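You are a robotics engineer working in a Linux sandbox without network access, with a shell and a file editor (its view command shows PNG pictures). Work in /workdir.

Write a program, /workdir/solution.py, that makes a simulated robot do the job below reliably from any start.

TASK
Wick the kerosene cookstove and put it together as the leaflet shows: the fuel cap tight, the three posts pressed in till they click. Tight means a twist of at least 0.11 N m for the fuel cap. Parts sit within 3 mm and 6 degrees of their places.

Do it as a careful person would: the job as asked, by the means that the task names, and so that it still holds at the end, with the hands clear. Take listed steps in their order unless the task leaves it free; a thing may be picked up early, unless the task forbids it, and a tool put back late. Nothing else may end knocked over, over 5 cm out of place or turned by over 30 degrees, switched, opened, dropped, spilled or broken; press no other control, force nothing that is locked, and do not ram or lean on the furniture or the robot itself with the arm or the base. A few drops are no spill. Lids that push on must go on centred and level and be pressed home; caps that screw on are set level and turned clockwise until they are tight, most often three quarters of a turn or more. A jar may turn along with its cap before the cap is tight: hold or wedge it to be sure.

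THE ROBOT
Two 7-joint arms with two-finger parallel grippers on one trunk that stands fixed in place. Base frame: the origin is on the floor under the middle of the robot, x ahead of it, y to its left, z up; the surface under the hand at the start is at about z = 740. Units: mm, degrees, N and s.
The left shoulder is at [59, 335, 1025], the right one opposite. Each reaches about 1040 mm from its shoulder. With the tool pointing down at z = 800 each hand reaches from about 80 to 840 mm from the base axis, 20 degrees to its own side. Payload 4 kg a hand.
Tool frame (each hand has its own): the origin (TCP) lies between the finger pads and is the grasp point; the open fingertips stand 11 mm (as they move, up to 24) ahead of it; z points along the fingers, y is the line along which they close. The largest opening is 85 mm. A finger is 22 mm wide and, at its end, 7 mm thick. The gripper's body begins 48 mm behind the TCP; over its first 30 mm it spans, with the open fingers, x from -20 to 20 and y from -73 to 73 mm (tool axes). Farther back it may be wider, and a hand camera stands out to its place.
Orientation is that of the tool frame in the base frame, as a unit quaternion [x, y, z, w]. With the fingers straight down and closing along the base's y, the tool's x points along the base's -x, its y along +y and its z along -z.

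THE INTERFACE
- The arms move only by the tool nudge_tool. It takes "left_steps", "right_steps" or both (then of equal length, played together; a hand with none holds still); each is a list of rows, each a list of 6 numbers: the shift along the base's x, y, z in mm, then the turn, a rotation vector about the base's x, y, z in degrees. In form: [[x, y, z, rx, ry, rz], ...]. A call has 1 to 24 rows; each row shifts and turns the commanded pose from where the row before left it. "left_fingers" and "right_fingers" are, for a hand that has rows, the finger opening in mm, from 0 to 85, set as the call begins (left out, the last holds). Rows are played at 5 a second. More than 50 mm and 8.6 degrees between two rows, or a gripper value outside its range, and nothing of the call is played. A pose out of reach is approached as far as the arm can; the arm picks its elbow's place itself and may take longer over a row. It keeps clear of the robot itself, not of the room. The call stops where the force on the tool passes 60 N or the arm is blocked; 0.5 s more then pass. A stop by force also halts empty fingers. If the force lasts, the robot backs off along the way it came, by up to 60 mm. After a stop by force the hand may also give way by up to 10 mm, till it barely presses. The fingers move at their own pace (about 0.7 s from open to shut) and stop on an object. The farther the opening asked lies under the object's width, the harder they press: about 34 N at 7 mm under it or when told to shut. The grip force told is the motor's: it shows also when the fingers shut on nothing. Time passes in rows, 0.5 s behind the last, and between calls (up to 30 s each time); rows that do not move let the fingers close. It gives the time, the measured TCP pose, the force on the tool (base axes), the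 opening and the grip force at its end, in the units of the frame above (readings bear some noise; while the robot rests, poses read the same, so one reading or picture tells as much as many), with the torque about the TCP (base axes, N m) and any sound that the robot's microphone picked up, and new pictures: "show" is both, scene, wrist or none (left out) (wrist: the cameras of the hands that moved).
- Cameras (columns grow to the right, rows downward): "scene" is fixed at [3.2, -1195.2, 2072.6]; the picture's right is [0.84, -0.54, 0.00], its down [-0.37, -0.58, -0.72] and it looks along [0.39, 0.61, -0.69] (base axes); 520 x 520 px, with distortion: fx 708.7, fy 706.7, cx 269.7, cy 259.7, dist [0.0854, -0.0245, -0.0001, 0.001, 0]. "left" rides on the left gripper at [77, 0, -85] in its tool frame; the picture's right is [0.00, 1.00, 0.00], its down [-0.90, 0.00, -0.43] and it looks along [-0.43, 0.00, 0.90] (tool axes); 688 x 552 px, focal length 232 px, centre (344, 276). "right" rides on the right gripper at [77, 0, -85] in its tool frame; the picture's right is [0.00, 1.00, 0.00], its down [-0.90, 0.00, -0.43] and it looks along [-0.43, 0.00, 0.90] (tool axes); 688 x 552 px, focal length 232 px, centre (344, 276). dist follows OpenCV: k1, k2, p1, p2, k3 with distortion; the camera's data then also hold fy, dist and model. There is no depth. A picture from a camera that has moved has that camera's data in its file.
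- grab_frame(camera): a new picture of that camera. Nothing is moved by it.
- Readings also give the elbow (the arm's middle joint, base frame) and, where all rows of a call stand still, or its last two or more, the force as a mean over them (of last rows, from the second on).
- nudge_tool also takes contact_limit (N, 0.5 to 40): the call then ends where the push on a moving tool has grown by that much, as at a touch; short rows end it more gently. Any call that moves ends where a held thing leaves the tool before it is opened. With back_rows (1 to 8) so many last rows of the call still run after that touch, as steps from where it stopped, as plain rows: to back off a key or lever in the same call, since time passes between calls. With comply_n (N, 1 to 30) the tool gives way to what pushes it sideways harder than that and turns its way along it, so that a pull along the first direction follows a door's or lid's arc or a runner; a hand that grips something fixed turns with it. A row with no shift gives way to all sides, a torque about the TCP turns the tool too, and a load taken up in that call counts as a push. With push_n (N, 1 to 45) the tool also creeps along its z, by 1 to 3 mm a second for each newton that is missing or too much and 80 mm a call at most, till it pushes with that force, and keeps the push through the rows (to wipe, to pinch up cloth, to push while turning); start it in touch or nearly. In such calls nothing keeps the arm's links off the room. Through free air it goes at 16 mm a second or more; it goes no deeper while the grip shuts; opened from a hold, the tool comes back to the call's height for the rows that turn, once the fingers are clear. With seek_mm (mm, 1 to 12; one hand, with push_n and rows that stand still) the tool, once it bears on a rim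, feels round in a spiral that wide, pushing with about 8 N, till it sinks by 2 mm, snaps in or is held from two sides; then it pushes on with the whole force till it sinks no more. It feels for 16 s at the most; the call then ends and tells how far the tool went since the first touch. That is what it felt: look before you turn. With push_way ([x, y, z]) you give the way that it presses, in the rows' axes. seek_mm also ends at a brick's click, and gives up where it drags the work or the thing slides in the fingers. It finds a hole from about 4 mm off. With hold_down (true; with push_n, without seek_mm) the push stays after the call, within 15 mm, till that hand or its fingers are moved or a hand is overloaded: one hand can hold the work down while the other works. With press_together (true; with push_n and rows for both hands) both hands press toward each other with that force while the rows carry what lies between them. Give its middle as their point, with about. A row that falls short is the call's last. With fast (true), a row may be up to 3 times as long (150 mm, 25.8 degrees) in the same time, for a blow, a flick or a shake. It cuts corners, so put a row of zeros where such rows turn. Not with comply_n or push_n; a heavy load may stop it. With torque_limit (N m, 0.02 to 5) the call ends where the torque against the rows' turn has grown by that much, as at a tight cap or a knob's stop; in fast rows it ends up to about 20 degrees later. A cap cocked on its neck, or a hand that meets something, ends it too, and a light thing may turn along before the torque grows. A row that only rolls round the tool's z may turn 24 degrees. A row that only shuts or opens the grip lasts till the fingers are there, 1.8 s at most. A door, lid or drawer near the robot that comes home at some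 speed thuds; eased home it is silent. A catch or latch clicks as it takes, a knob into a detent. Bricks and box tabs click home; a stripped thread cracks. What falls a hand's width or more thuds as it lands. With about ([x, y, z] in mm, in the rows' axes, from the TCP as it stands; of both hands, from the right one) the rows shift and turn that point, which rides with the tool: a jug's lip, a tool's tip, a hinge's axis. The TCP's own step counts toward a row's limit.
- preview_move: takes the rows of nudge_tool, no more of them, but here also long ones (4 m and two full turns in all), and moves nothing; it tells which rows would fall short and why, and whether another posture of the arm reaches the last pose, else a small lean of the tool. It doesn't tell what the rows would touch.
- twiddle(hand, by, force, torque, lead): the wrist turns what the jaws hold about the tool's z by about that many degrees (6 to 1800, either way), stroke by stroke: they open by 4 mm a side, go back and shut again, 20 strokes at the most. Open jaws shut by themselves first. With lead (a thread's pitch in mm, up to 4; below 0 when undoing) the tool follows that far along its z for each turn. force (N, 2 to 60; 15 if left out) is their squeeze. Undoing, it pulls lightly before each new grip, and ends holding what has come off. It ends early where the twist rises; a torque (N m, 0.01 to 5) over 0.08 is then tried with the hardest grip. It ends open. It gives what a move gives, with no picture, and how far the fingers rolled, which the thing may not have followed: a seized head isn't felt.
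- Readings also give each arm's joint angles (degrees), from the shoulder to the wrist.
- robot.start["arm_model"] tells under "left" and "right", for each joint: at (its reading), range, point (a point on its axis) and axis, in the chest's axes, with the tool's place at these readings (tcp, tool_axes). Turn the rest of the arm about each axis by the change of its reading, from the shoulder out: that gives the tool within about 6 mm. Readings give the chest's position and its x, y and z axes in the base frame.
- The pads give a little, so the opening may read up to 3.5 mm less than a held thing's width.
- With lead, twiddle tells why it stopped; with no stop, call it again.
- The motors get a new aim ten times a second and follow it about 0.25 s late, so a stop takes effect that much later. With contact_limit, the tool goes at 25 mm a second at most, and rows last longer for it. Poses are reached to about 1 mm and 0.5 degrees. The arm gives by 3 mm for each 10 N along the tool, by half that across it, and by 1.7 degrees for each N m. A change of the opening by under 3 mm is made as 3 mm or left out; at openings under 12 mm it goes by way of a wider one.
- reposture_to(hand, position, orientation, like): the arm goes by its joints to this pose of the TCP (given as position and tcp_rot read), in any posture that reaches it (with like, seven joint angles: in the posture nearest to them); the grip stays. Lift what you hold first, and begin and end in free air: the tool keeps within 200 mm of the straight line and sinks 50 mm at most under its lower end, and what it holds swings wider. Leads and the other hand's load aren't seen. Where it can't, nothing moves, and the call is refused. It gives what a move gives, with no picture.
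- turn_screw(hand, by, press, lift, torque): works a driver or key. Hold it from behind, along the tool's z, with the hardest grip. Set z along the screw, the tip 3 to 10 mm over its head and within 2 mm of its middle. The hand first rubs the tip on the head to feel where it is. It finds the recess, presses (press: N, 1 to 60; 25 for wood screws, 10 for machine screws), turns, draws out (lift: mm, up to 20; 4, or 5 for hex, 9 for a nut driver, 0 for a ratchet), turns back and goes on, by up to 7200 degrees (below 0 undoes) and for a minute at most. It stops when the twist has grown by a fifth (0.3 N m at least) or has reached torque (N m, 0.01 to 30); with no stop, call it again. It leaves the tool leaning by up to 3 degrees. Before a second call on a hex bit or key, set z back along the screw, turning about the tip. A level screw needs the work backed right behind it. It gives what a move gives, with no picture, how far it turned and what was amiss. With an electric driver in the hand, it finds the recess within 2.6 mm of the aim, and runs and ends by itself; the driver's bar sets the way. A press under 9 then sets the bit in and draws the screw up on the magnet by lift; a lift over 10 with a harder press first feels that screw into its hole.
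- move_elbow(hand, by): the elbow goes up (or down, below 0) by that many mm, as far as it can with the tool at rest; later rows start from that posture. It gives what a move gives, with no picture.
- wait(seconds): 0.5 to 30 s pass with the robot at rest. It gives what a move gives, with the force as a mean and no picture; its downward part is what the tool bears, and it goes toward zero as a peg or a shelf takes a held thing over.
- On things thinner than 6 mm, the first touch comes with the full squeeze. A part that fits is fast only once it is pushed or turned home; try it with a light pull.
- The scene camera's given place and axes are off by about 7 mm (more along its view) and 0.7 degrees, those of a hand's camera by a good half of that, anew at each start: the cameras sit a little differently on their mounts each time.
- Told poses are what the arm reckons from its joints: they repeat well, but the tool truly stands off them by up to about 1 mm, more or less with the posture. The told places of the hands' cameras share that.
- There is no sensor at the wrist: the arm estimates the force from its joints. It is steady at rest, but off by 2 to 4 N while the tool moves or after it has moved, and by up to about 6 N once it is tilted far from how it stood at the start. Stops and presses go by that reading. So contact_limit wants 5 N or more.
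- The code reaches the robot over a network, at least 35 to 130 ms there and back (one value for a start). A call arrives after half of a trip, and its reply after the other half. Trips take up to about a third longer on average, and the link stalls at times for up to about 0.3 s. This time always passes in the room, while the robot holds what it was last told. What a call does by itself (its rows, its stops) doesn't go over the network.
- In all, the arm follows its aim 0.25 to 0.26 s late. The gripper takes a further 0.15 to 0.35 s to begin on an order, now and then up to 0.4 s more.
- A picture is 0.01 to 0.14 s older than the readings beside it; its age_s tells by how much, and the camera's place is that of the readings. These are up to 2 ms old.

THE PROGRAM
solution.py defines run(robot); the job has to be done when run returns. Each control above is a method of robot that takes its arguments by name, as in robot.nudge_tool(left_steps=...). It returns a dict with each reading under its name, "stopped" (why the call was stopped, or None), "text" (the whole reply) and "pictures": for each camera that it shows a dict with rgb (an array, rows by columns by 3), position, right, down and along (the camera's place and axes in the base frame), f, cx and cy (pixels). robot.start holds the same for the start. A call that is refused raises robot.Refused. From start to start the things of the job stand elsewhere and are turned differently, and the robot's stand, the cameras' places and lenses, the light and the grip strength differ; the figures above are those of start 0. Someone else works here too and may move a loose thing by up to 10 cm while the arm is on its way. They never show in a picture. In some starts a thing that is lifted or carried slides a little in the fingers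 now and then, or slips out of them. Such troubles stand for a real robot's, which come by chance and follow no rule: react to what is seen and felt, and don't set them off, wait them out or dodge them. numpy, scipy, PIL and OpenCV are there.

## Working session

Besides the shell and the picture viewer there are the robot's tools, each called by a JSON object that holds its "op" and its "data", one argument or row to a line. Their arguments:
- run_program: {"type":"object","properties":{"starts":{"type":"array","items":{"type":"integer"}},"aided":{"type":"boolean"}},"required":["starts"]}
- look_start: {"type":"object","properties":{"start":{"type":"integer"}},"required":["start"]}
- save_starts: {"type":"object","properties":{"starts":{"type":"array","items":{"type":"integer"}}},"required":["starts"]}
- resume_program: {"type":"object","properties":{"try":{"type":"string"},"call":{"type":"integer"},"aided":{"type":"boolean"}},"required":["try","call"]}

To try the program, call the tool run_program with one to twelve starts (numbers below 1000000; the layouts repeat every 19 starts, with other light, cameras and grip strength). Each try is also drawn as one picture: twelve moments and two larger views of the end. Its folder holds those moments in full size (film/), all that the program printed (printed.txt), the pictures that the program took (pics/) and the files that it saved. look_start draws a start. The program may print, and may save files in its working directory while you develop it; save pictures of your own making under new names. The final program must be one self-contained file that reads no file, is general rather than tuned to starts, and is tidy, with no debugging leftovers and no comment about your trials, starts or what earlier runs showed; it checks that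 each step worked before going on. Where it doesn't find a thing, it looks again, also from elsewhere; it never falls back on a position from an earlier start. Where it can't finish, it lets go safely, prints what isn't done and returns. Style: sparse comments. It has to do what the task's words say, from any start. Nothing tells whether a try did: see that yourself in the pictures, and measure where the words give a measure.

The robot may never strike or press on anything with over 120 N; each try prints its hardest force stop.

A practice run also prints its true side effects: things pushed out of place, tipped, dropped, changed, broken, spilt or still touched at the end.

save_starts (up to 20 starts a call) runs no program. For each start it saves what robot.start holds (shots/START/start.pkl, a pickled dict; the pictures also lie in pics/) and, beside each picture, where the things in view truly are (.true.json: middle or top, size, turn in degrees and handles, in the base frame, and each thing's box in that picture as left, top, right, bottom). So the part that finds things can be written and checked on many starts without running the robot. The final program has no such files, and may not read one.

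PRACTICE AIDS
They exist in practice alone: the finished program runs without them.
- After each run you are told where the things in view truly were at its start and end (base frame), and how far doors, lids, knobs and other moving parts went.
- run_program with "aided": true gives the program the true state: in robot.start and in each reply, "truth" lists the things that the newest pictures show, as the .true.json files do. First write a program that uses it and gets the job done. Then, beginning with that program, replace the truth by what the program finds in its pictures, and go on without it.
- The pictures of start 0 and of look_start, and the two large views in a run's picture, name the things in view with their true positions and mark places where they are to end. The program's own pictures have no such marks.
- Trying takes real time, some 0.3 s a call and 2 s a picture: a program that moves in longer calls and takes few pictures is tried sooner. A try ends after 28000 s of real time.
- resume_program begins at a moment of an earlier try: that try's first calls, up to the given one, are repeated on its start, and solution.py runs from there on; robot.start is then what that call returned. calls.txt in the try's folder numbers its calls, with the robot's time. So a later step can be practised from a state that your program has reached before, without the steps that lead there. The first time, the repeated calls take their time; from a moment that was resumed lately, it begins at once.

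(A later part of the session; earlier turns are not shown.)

View /workdir/v/sc0.png

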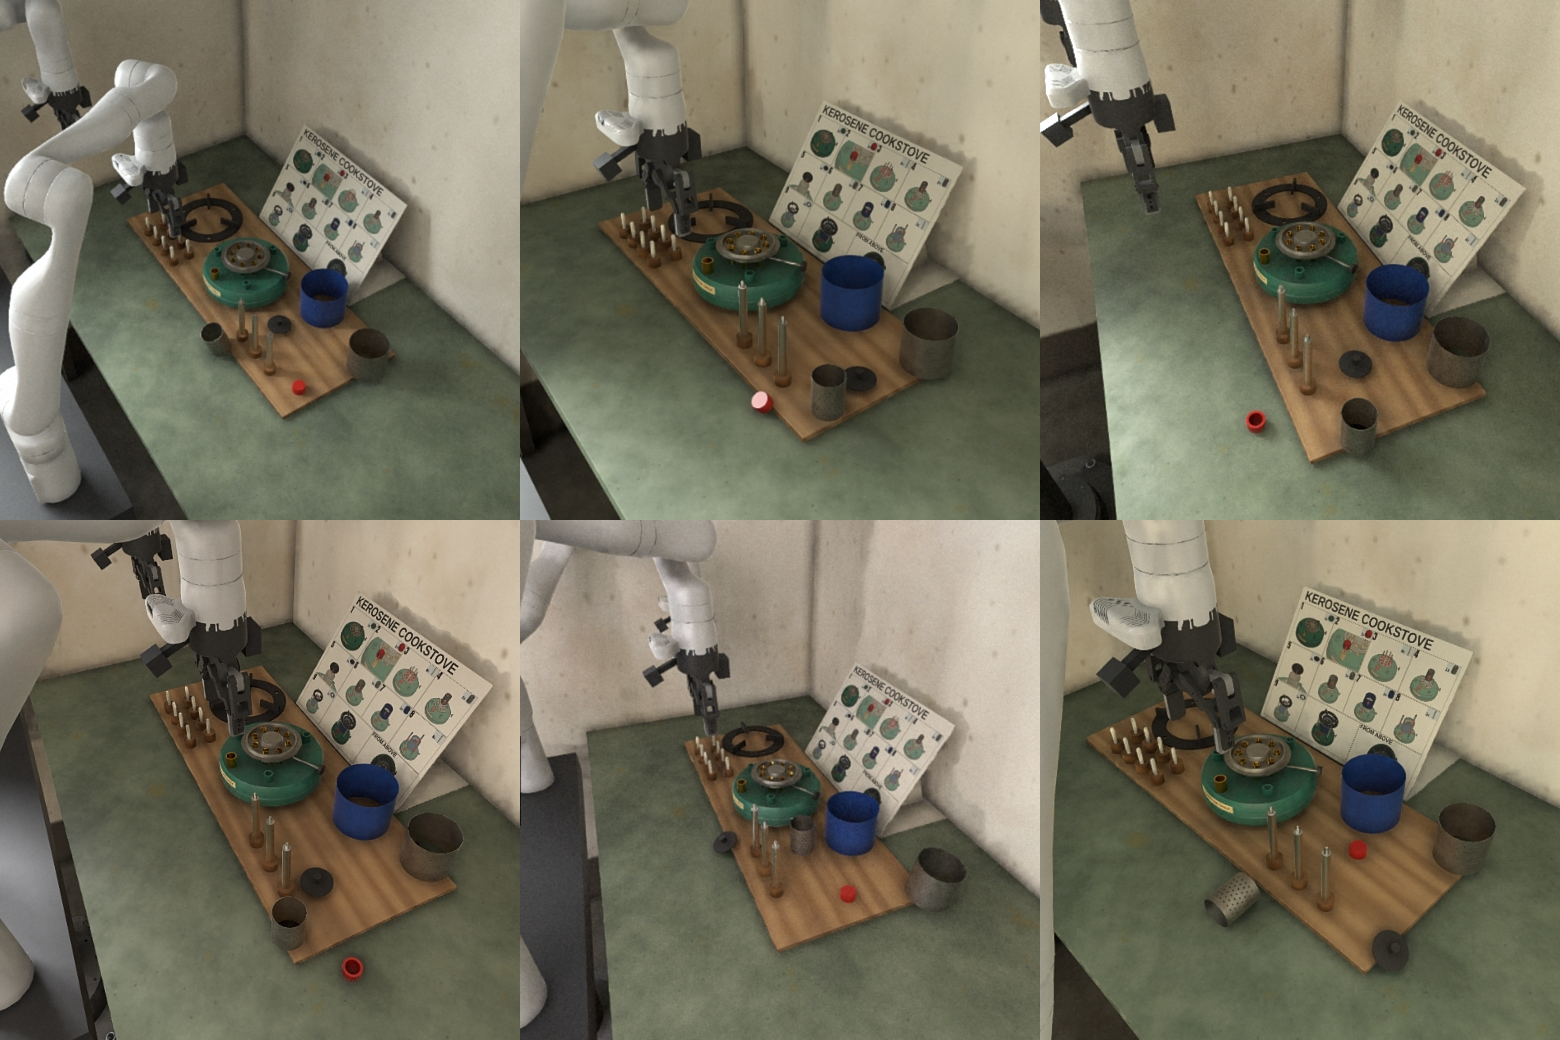

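View /workdir/v/sc2.png

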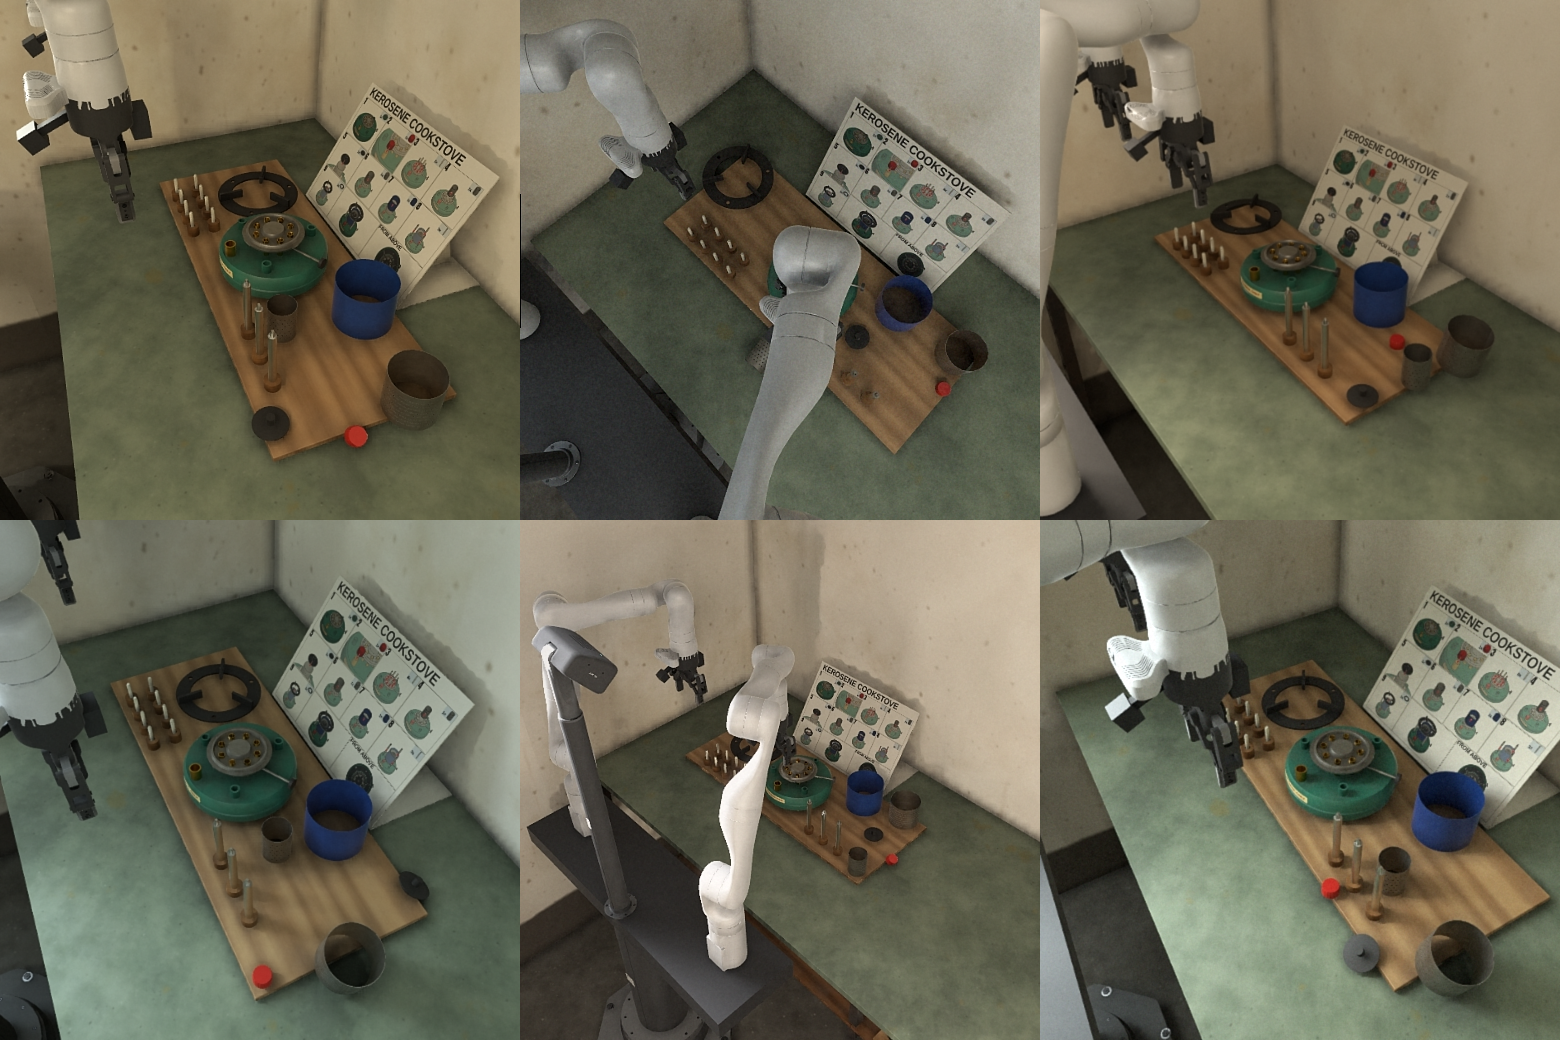

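```bash
cd /workdir; cat > lib0.py <<'E'
import numpy as np, pickle
from scipy.spatial.transform import Rotation as Rot
from PIL import Image
DOWN=Rot.from_quat([0,1,0,0])
def rz(a): return Rot.from_euler('z',a,degrees=True)
def ry(a): return Rot.from_euler('y',a,degrees=True)
def rx(a): return Rot.from_euler('x',a,degrees=True)
CAM=np.array([77,0,-85.]); ALONG=np.array([-0.431,0,0.9024])
class B:
    def __init__(s,robot):
        s.r=robot; s.st=robot.start; s.n=0
    def pose(s,h): return np.array(s.st[h+'_position'],float),Rot.from_quat(s.st[h+'_tcp_rot'])
    def move(s,h,p,R=None,step=45,ang=8,fingers=None,**kw):
        p0,R0=s.pose(h)
        if R is None: R=R0
        d=np.array(p,float)-p0; w=np.degrees((R*R0.inv()).as_rotvec())
        n=max(1,int(np.ceil(max(np.linalg.norm(d)/step,np.linalg.norm(w)/ang))))
        row=[float(v) for v in np.r_[d,w]/n]
        while n>0:
            a={h+'_steps':[row]*min(n,24)}
            if fingers is not None: a[h+'_fingers']=fingers
            s.st=s.r.nudge_tool(**a,**kw); n-=24
            if s.st['stopped']: print('stopped',s.st['stopped']); break
        return s.st
    def look(s,h,target,dist,R,name):
        p=np.array(target)-R.apply(ALONG)*dist-R.apply(CAM)
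        s.move(h,p,R); print(name,p.round(),s.st[h+'_position'])
        s.snap(h,name)
    def snap(s,h,name):
        g=s.r.grab_frame(camera=h)
        pic=g['pictures'][h]
        pickle.dump(pic,open(name+'.pkl','wb')); Image.fromarray(pic['rgb']).save(name+'.png')
        return pic
E
cat > m.py <<'E'
def run(robot):
    b=B(robot)
    h='right'
    b.move(h,[640,-55,1050],DOWN); print(b.st['text']); b.snap(h,'a0')
    g=robot.grab_frame(camera=h); print(g.keys(), g['text'])
    R=ry(-35)*DOWN
    b.move(h,[760,-55,1020],R); b.snap(h,'a1')
    b.move(h,[790,30,1010],R); b.snap(h,'a2')
    b.move(h,[790,-140,1010],R); b.snap(h,'a3')
    R=ry(25.5)*DOWN
    b.move(h,[700,-55,1050],DOWN)
    b.look(h,[685,-55,840],220,R,'a4')
    b.look(h,[685,-55,840],160,R,'a5')
    b.move(h,[600,-55,1050],DOWN)
E
cat lib0.py m.py > solution.py
```

```text
(no output)
```

{"op": "run_program", "data": {
  "starts": [0],
  "aided": true
}}

```text
start 0: the program ran to its end; ended at 15 s after 15 calls; force stops 0; side effects: none; picture: runs/003_start0/film.png
truly, at the start (base frame, mm): cotton wick middle [595.0, 105.0, 781.0], turned -90.0 degrees; cotton wick middle [595.0, 153.0, 781.0], turned -90.0 degrees; cotton wick middle [595.0, 201.0, 781.0], turned -90.0 degrees; cotton wick middle [595.0, 249.0, 781.0], turned -90.0 degrees; cotton wick middle [547.0, 105.0, 781.0], turned -90.0 degrees; cotton wick middle [547.0, 153.0, 781.0], turned -90.0 degrees; cotton wick middle [547.0, 201.0, 781.0], turned -90.0 degrees; cotton wick middle [547.0, 249.0, 781.0], turned -90.0 degrees; narrow flame sleeve middle [497.0, -213.0, 782.0], turned -106.0 degrees; flame spreader middle [659.0, -239.0, 764.0], turned -8.0 degrees; wide flame sleeve middle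 [760.0, -450.0, 793.0], turned 65.0 degrees; burner casing middle [778.0, -255.0, 799.0], turned -90.0 degrees; pot ring middle [715.0, 209.0, 764.0], turned -89.0 degrees; fuel cap middle [591.0, -420.0, 761.0], turned -116.0 degrees; stove post middle [565.0, -220.0, 820.0], turned -90.0 degrees; stove post middle [565.0, -280.0, 820.0], turned -90.0 degrees
truly, at the end (base frame, mm): cotton wick middle [595.0, 105.0, 781.0], turned -90.0 degrees; cotton wick middle [595.0, 153.0, 781.0], turned -90.0 degrees; cotton wick middle [595.0, 201.0, 781.0], turned -90.0 degrees; cotton wick middle [595.0, 249.0, 781.0], turned -90.0 degrees; cotton wick middle [547.0, 105.0, 781.0], turned -90.0 degrees; cotton wick middle [547.0, 153.0, 781.0], turned -90.0 degrees; cotton wick middle [547.0, 201.0, 781.0], turned -90.0 degrees; cotton wick middle [547.0, 249.0, 781.0], turned -90.0 degrees; narrow flame sleeve middle [497.0, -213.0, 782.0], turned -106.0 degrees; flame spreader middle [659.0, -239.0, 764.0], turned -8.0 degrees; wide flame sleeve middle [760.0, -450.0, 793.0], turned 65.0 degrees; burner casing middle [778.0, -255.0, 799.0], turned -90.0 degrees; pot ring middle [715.0, 209.0, 764.0], turned -89.0 degrees; fuel cap middle [591.0, -420.0, 761.0], turned -116.0 degrees; stove post middle [565.0, -220.0, 820.0], turned -90.0 degrees; stove post middle [565.0, -280.0, 820.0], turned -90.0 degrees
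time: 1.9
left_position: [395.1, 235.0, 1121.6]
left_tcp_rot: [0.0, 1.0, 0.0, 0.0]
left_ft_force: [-1.2, 0.1, 1.4]
left_ft_torque: [-0.05, -0.32, -0.01]
left_opening: 85.3
left_finger_force: 0.1
left_joint angles: [-8.0, 6.0, -26.7, 87.0, 2.7, 87.7, 161.3]
left_elbow: [100.2, 342.0, 1444.1]
right_position: [639.9, -55.7, 1049.8]
right_tcp_rot: [0.0, 1.0, 0.0, -0.002]
right_ft_force: [-0.1, 0.5, 0.9]
right_ft_torque: [0.02, -0.1, -0.03]
right_opening: 85.3
right_finger_force: 0.1
right_joint angles: [20.8, 55.8, -29.3, 19.2, 25.0, 107.3, 149.5]
right_elbow: [385.8, -213.1, 1264.0]
right joints allow a turn about the tool's z of: [330.0, -30.0]
chest position: [-0.1, 0.2, 1024.8]
chest axes: [[1.0, 0.0, 0.0], [0.0, 1.0, 0.0], [0.0, 0.0, 1.0]]
dict_keys(['stopped', 'text', 'taken', 'truth', 'pictures']) taken
a4 [718. -55. 950.] [722.0, -77.7, 1037.8]
a5 [718. -55. 890.] [720.4, -77.4, 1033.1]
```

```bash
cd /workdir; ls runs/003_start0 runs/003_start0/*/; cat runs/003_start0/calls.txt; cat runs/003_start0/printed.txt | tail -5
```

```text
runs/003_start0:
a0.pkl
a0.png
a1.pkl
a1.png
a2.pkl
a2.png
a3.pkl
a3.png
a4.pkl
a4.png
a5.pkl
a5.png
calls.txt
film
film.png
pics
printed.txt
solution.py

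runs/003_start0/film/:
00_0s.png
01_0s.png
02_5s.png
03_5s.png
04_5s.png
05_5s.png
06_11s.png
07_11s.png
08_11s.png
09_11s.png
10_15s.png
11_15s.png

runs/003_start0/pics/:
000_left.json
000_left.png
000_right.json
000_right.png
000_scene.json
000_scene.png
002_right.json
002_right.png
003_right.json
003_right.png
005_right.json
005_right.png
008_right.json
008_right.png
010_right.json
010_right.png
014_right.json
014_right.png
016_right.json
016_right.png
1 1.9 s nudge_tool
2 2.0 s grab_frame
3 2.3 s grab_frame
4 4.0 s nudge_tool
5 4.1 s grab_frame
6 5.5 s nudge_tool
7 5.5 s grab_frame
8 7.9 s nudge_tool
9 7.9 s grab_frame
10 10.8 s nudge_tool
11 11.6 s nudge_tool
12 11.7 s grab_frame
13 12.9 s nudge_tool
14 13.0 s grab_frame
15 14.7 s nudge_tool
chest position: [-0.1, 0.2, 1024.8]
chest axes: [[1.0, 0.0, 0.0], [0.0, 1.0, 0.0], [0.0, 0.0, 1.0]]
dict_keys(['stopped', 'text', 'taken', 'truth', 'pictures']) taken
a4 [718. -55. 950.] [722.0, -77.7, 1037.8]
a5 [718. -55. 890.] [720.4, -77.4, 1033.1]
```

View /workdir/runs/003_start0/film.png

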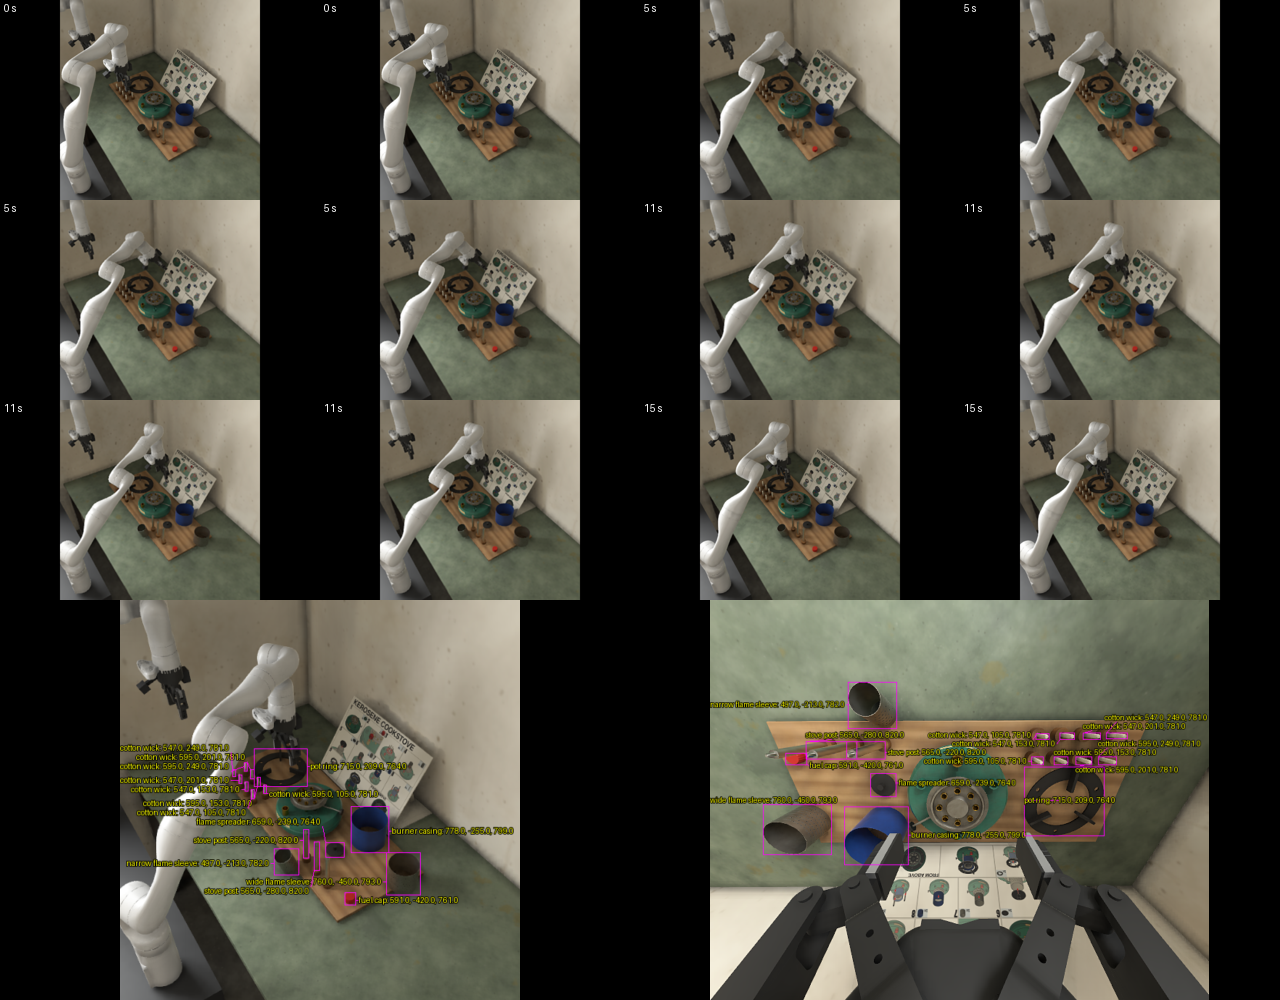

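```bash
cd /workdir; cat > mont.py <<'E'
import sys
from PIL import Image
import numpy as np
# mont.py out cols scale [crop x0,y0,x1,y1] [rot] files
out=sys.argv[1]; cols=int(sys.argv[2]); sc=float(sys.argv[3]); a=sys.argv[4:]
crop=None; rot=False
if ',' in a[0]: crop=tuple(map(int,a.pop(0).split(',')))
if a[0]=='rot': rot=True; a.pop(0)
ims=[Image.open(f).convert('RGB') for f in a]
if crop: ims=[i.crop(crop) for i in ims]
if rot: ims=[i.rotate(180) for i in ims]
ims=[i.resize((int(i.width*sc),int(i.height*sc)),Image.LANCZOS) for i in ims]
w=max(i.width for i in ims); h=max(i.height for i in ims)
rows=(len(ims)+cols-1)//cols
M=Image.new('RGB',(w*cols,h*rows))
for k,i in enumerate(ims): M.paste(i,(k%cols*w,k//cols*h))
M.save(out)
E
python3 mont.py v/a.png 2 1 rot runs/003_start0/a{0,1,2,4}.png
```

```text
(no output)
```

View /workdir/v/a.png

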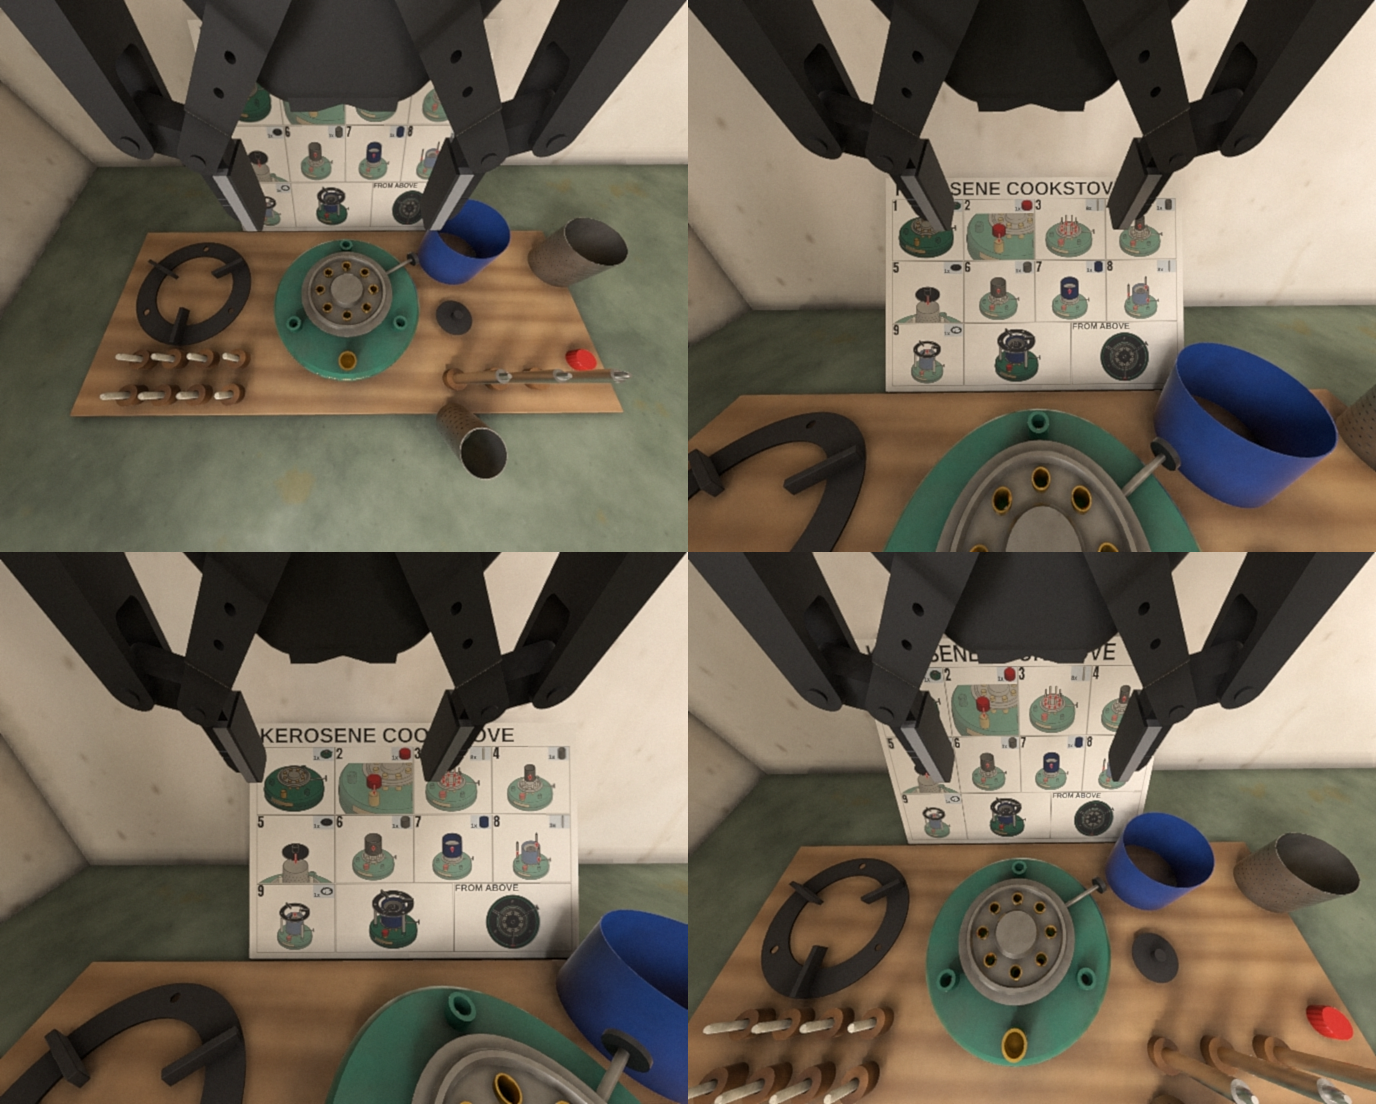

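```bash
cd /workdir; cat > geo.py <<'E'
import numpy as np,pickle
def load(f): return pickle.load(open(f,'rb'))
def ray(p,u,v):
    d=np.array(p['along'])+np.array(p['right'])*(u-p['cx'])/p['f']+np.array(p['down'])*(v-p['cy'])/p['f']
    return np.array(p['position']),d/np.linalg.norm(d)
def onz(p,u,v,z):
    o,d=ray(p,u,v); return o+d*(z-o[2])/d[2]
def tri(obs):
    A=np.zeros((3,3));b=np.zeros(3)
    for p,u,v in obs:
        o,d=ray(p,u,v); M=np.eye(3)-np.outer(d,d); A+=M;b+=M@o
    return np.linalg.solve(A,b)
def proj(p,X):
    q=np.asarray(X,float)-p['position']
    z=q@p['along']
    return np.stack([p['cx']+p['f']*(q@p['right'])/z,p['cy']+p['f']*(q@p['down'])/z],-1)
E
python3 -c "
from geo import *
P={k:load(f'runs/003_start0/a{k}.pkl') for k in range(6)}
def o(k,x,y):
    x0,y0={0:(0,0),1:(688,0),2:(0,552),4:(688,552)}[k]
    return P[k],687-(x-x0),551-(y-y0)
print('leaf BL',tri([o(1,886,391),o(2,249,957),o(4,908,842)]))
print('leaf TL',tri([o(1,887,178),o(2,256,722)]))
print('neck',tri([o(0,347,360),o(4,1014,1045)]))
print('far socket',tri([o(0,346,245),o(1,1038,422),o(2,460,1005),o(4,1019,867)]))
print('l socket',tri([o(0,294,323),o(4,948,979)]))
print('r socket',tri([o(0,402,323),o(4,1087,978)]))
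print('boss',tri([o(0,347,290),o(4,1016,931)]))
print('tube',tri([o(0,346,266),o(1,1041,478),o(2,509,1088),o(4,1017,899)]))
for x,y in[(71,415),(622,412),(145,233)]: print(onz(*o(0,x,y),752))
for s in range(19):
    d=load(f'shots/{s}/start.pkl'); print(s,[(round(p['f'],1),p['cx'],p['cy'],p['rgb'].shape,'dist' in p) for k,p in d['pictures'].items() if k!='scene'],d['left_position'],d['right_position'],d['left_joint angles'],d['right_joint angles'])
"

```

```text
leaf BL [856.62906395 151.27673779 740.38860459]
leaf TL [ 975.18801354  132.59515737 1007.90779869]
neck [591.70473209 -61.10917905 831.04837217]
far socket [767.12516192 -60.93639233 823.71155018]
l socket [641.0452007   11.62764864 816.50532098]
r socket [ 641.42075962 -136.23324139  817.67084827]
boss [685.0334655  -60.56272689 830.57122874]
tube [718.11565199 -61.05916322 845.32143126]
[524.86104889 329.49632575 752.        ]
[ 529.94171572 -454.12202246  752.        ]
[837.03651623 339.26370001 752.        ]
0 [(232.3, 344.0, 276.0, (552, 688, 3), False), (232.3, 344.0, 276.0, (552, 688, 3), False)] [395.2, 235.0, 1121.5] [438.4, -138.1, 1125.4] [-8.0, 6.0, -26.7, 86.9, 2.7, 87.7, 161.4] [1.7, 18.7, -37.2, 73.2, 11.2, 91.7, 143.0]
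1 [(232.3, 344.0, 276.0, (552, 688, 3), False), (232.3, 344.0, 276.0, (552, 688, 3), False)] [376.8, 263.9, 1126.3] [443.8, -119.7, 1052.9] [122.1, -31.3, 70.4, 92.0, 29.6, 98.3, 130.0] [3.5, 22.0, -37.1, 82.6, 13.2, 79.8, 139.1]
2 [(232.3, 344.0, 276.0, (552, 688, 3), False), (232.3, 344.0, 276.0, (552, 688, 3), False)] [400.9, 226.2, 1125.9] [442.2, -125.4, 1097.5] [-40.1, 30.3, -95.0, 84.2, 30.5, 97.5, 128.7] [0.9, 21.1, -41.0, 76.3, 13.6, 87.5, 139.6]
3 [(232.3, 344.0, 276.0, (552, 688, 3), False), (232.3, 344.0, 276.0, (552, 688, 3), False)] [503.1, 207.7, 1027.2] [472.5, -269.5, 1080.3] [-14.2, 28.9, -47.9, 81.7, 21.5, 78.8, 145.7] [-37.4, 34.8, -82.0, 81.8, 34.4, 92.1, 138.6]
4 [(232.3, 344.0, 276.0, (552, 688, 3), False), (232.3, 344.0, 276.0, (552, 688, 3), False)] [532.8, 337.9, 1020.2] [453.2, -77.9, 1049.1] [-39.2, 43.7, -76.8, 79.6, 42.2, 88.5, 145.6] [20.2, 23.4, -19.1, 77.8, 7.6, 80.1, 141.0]
5 [(232.3, 344.0, 276.0, (552, 688, 3), False), (232.3, 344.0, 276.0, (552, 688, 3), False)] [488.5, 399.2, 1057.3] [451.5, -88.3, 1114.4] [18.6, 19.3, 39.8, 84.8, -12.5, 80.2, -158.1] [17.8, 21.8, -22.0, 68.4, 8.0, 91.2, 141.7]
6 [(232.3, 344.0, 276.0, (552, 688, 3), False), (232.3, 344.0, 276.0, (552, 688, 3), False)] [500.6, 212.5, 1051.9] [434.8, -148.2, 1093.8] [-5.8, 23.6, -31.7, 79.3, 12.3, 80.5, 154.1] [0.0, 17.7, -36.1, 80.1, 10.3, 85.6, 144.4]
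7 [(232.3, 344.0, 276.0, (552, 688, 3), False), (232.3, 344.0, 276.0, (552, 688, 3), False)] [461.8, 286.6, 1041.4] [432.1, -157.1, 1119.8] [-24.4, 18.4, -41.4, 90.3, 12.5, 76.0, 161.3] [-3.6, 17.1, -40.2, 76.7, 10.9, 90.0, 144.7]
8 [(232.3, 344.0, 276.0, (552, 688, 3), False), (232.3, 344.0, 276.0, (552, 688, 3), False)] [492.8, 349.0, 1098.0] [453.1, -78.0, 1075.7] [39.3, 24.3, 66.1, 78.9, -22.2, 90.7, -155.5] [21.4, 22.6, -17.4, 73.8, 6.6, 84.5, 141.9]
9 [(232.3, 344.0, 276.0, (552, 688, 3), False), (232.3, 344.0, 276.0, (552, 688, 3), False)] [450.1, 303.9, 1077.9] [445.8, -113.5, 1040.5] [-12.6, 12.2, -20.5, 87.6, 4.4, 80.9, 171.8] [8.7, 21.7, -30.0, 83.7, 10.9, 77.4, 140.8]
10 [(232.3, 344.0, 276.0, (552, 688, 3), False), (232.3, 344.0, 276.0, (552, 688, 3), False)] [516.6, 167.2, 1026.4] [417.0, -194.5, 1081.9] [-0.2, 28.6, -32.6, 77.1, 15.3, 78.5, 147.8] [-24.0, 18.2, -60.7, 87.8, 16.0, 83.2, 142.6]
11 [(232.3, 344.0, 276.0, (552, 688, 3), False), (232.3, 344.0, 276.0, (552, 688, 3), False)] [431.7, 158.4, 1051.3] [409.6, -209.1, 1084.7] [-10.4, 20.8, -49.6, 87.8, 16.0, 78.9, 139.5] [-29.5, 17.3, -64.4, 89.2, 15.6, 83.4, 144.3]
12 [(232.3, 344.0, 276.0, (552, 688, 3), False), (232.3, 344.0, 276.0, (552, 688, 3), False)] [461.6, 286.5, 1060.7] [447.5, -103.9, 1087.6] [-34.3, 22.3, -58.3, 87.1, 19.0, 81.2, 155.0] [13.6, 20.7, -25.0, 75.4, 8.6, 85.7, 142.2]
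13 [(232.3, 344.0, 276.0, (552, 688, 3), False), (232.3, 344.0, 276.0, (552, 688, 3), False)] [509.0, 190.8, 1045.8] [507.4, -194.7, 1023.9] [-9.2, 28.6, -43.9, 76.9, 19.6, 82.2, 146.2] [-11.7, 29.8, -46.8, 80.6, 21.7, 78.8, 144.5]
14 [(232.3, 344.0, 276.0, (552, 688, 3), False), (232.3, 344.0, 276.0, (552, 688, 3), False)] [432.4, 155.4, 1110.6] [423.1, -180.2, 1105.4] [0.8, 16.3, -33.7, 78.2, 9.0, 88.2, 146.5] [-14.3, 16.5, -49.7, 82.2, 12.5, 87.1, 145.1]
15 [(232.3, 344.0, 276.0, (552, 688, 3), False), (232.3, 344.0, 276.0, (552, 688, 3), False)] [532.5, 381.5, 1042.6] [442.7, -125.0, 1080.0] [21.0, 26.8, 44.2, 78.6, -18.5, 81.9, -157.3] [6.7, 19.6, -31.1, 79.3, 10.1, 83.8, 142.6]
16 [(232.3, 344.0, 276.0, (552, 688, 3), False), (232.3, 344.0, 276.0, (552, 688, 3), False)] [403.7, 219.6, 1126.5] [449.7, -96.3, 1057.7] [-14.7, 9.1, -38.7, 83.9, 5.6, 89.0, 156.4] [15.1, 21.9, -23.6, 78.9, 8.7, 80.9, 141.4]
17 [(232.3, 344.0, 276.0, (552, 688, 3), False), (232.3, 344.0, 276.0, (552, 688, 3), False)] [463.1, 284.6, 1059.9] [430.8, -160.6, 1105.0] [-38.6, 27.5, -70.0, 86.8, 25.9, 83.9, 147.9] [0.0, 15.7, -33.3, 80.0, 8.6, 86.8, 147.2]
18 [(232.3, 344.0, 276.0, (552, 688, 3), False), (232.3, 344.0, 276.0, (552, 688, 3), False)] [437.1, 322.2, 1052.8] [472.6, -566.4, 1072.6] [-41.1, 17.0, -55.3, 93.0, 14.4, 77.5, 163.8] [-6.5, 24.9, 38.2, 73.9, -15.1, 86.1, -137.0]
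```

```bash
cd /workdir; cat > m.py <<'E'
def run(robot):
    b=B(robot)
    h='right'
    b.move('left',[400,400,1080])
    R=ry(-40)*DOWN
    b.move(h,[640,-100,1060],R)
    for y in (-130,0,110):
        b.look(h,[895,y,940],165,R,f'l{y}t')
        b.look(h,[866,y,874],165,R,f'l{y}m')
    b.move(h,[640,-50,1060],R)
    R=ry(-15)*DOWN
    b.look(h,[630,0,845],170,R,'t0')
    b.look(h,[630,0,845],170,DOWN,'t1')
    b.look(h,[630,0,845],150,ry(10)*DOWN,'t2')
    b.look(h,[630,0,845],170,ry(-35)*DOWN,'t3')
    b.look(h,[540,0,825],150,ry(-50)*DOWN,'t4')
    b.look(h,[540,0,825],150,ry(-25)*DOWN,'t5')
    b.look(h,[540,0,825],150,ry(0)*DOWN,'t6')
    b.move(h,[420,-100,1000],ry(-25)*DOWN)
    b.look(h,[515,-230,850],160,ry(-55)*DOWN,'p0')
    b.look(h,[515,-230,885],150,ry(-25)*DOWN,'p1')
    b.move(h,[520,-280,1000],ry(-5)*DOWN)
    b.look(h,[610,-280,770],250,ry(-5)*DOWN,'p2')
    b.move(h,[520,-400,1000],ry(-5)*DOWN)
    b.look(h,[531,-357,761],160,rz(70)*ry(-30)*DOWN,'p3')
    b.look(h,[610,-280,770],170,rz(70)*ry(-30)*DOWN,'p4')
    b.move(h,[560,-400,1000])
    b.move(h,[450,-400,1050],DOWN)
    h='left'
    b.look(h,[520,230,790],150,ry(-45)*DOWN,'w0')
    b.look(h,[520,230,790],160,ry(0)*DOWN,'w1')
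    b.look(h,[685,250,770],200,ry(-20)*DOWN,'r0')
    b.look(h,[685,250,770],200,ry(5)*DOWN,'r1')
E
cat lib0.py m.py > solution.py
```

```text
(no output)
```

{"op": "run_program", "data": {
  "starts": [9]
}}

```text
start 9: the program ran to its end; ended at 70 s after 52 calls; force stops 0; side effects: none; picture: runs/004_start9/film.png
truly, at the start (base frame, mm): cotton wick middle [545.0, 155.0, 781.0], turned -90.0 degrees; cotton wick middle [545.0, 203.0, 781.0], turned -90.0 degrees; cotton wick middle [545.0, 251.0, 781.0], turned -90.0 degrees; cotton wick middle [545.0, 299.0, 781.0], turned -90.0 degrees; cotton wick middle [497.0, 155.0, 781.0], turned -90.0 degrees; cotton wick middle [497.0, 203.0, 781.0], turned -90.0 degrees; cotton wick middle [497.0, 251.0, 781.0], turned -90.0 degrees; cotton wick middle [497.0, 299.0, 781.0], turned -90.0 degrees; narrow flame sleeve middle [615.0, -190.0, 787.0], turned -90.0 degrees; flame spreader middle [610.0, -280.0, 764.0], turned -90.0 degrees; wide flame sleeve middle [779.0, -381.0, 791.0], turned 106.0 degrees; burner casing middle [728.0, -205.0, 799.0], turned -90.0 degrees; pot ring middle [685.0, 250.0, 764.0], turned -90.0 degrees; fuel cap middle [531.0, -357.0, 761.0], turned -55.0 degrees; stove post middle [515.0, -170.0, 820.0], turned -90.0 degrees; stove post middle [515.0, -230.0, 820.0], turned -90.0 degrees
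truly, at the end (base frame, mm): cotton wick middle [545.0, 155.0, 781.0], turned -90.0 degrees; cotton wick middle [545.0, 203.0, 781.0], turned -90.0 degrees; cotton wick middle [545.0, 251.0, 781.0], turned -90.0 degrees; cotton wick middle [545.0, 299.0, 781.0], turned -90.0 degrees; cotton wick middle [497.0, 155.0, 781.0], turned -90.0 degrees; cotton wick middle [497.0, 203.0, 781.0], turned -90.0 degrees; cotton wick middle [497.0, 251.0, 781.0], turned -90.0 degrees; cotton wick middle [497.0, 299.0, 781.0], turned -90.0 degrees; narrow flame sleeve middle [615.0, -190.0, 787.0], turned -90.0 degrees; flame spreader middle [610.0, -280.0, 764.0], turned -90.0 degrees; wide flame sleeve middle [779.0, -381.0, 791.0], turned 106.0 degrees; burner casing middle [728.0, -205.0, 799.0], turned -90.0 degrees; pot ring middle [685.0, 250.0, 764.0], turned -90.0 degrees; fuel cap middle [531.0, -357.0, 761.0], turned -55.0 degrees; stove post middle [515.0, -170.0, 820.0], turned -90.0 degrees; stove post middle [515.0, -230.0, 820.0], turned -90.0 degrees
l-130t [ 858. -130.  993.] [858.0, -130.0, 991.4]
l-130m [ 829. -130.  927.] [829.3, -130.4, 927.9]
l0t [858.   0. 993.] [859.0, -0.6, 993.1]
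l0m [829.   0. 927.] [829.4, 2.2, 925.1]
l110t [858. 110. 993.] [847.8, 71.7, 970.3]
l110m [829. 110. 927.] [828.8, 110.1, 926.9]
t0 [616.   0. 912.] [615.2, -0.9, 912.5]
t1 [634.   0. 913.] [634.0, -0.7, 913.2]
t2 [651.   0. 892.] [647.8, 0.1, 897.0]
t3 [594.   0. 903.] [593.8, 0.2, 901.4]
t4 [509.   0. 867.] [510.2, -1.0, 867.8]
t5 [530.   0. 876.] [528.9, 0.7, 875.7]
t6 [552.   0. 875.] [553.2, 0.1, 875.1]
p0 [ 471. -230.  891.] [457.0, -190.0, 923.8]
p1 [ 505. -230.  936.] [504.6, -230.3, 935.8]
p2 [ 567. -280.  907.] [566.9, -280.3, 907.1]
p3 [ 523. -378.  816.] [522.3, -378.5, 815.4]
p4 [ 599. -309.  831.] [599.8, -308.9, 831.3]
w0 [493. 230. 834.] [493.4, 230.0, 834.0]
w1 [528. 230. 849.] [527.9, 229.3, 849.4]
r0 [644. 250. 857.] [643.8, 250.5, 857.7]
r1 [684. 250. 866.] [683.6, 250.0, 865.3]
```

```bash
cd /workdir; python3 mont.py v/a.png 1 2 0,0,688,400 rot runs/004_start9/l0m.png runs/004_start9/l-130m.png;  python3 mont.py v/b.png 1 2 0,0,688,360 rot runs/004_start9/l0t.png runs/004_start9/l110m.png
```

```text
(no output)
```

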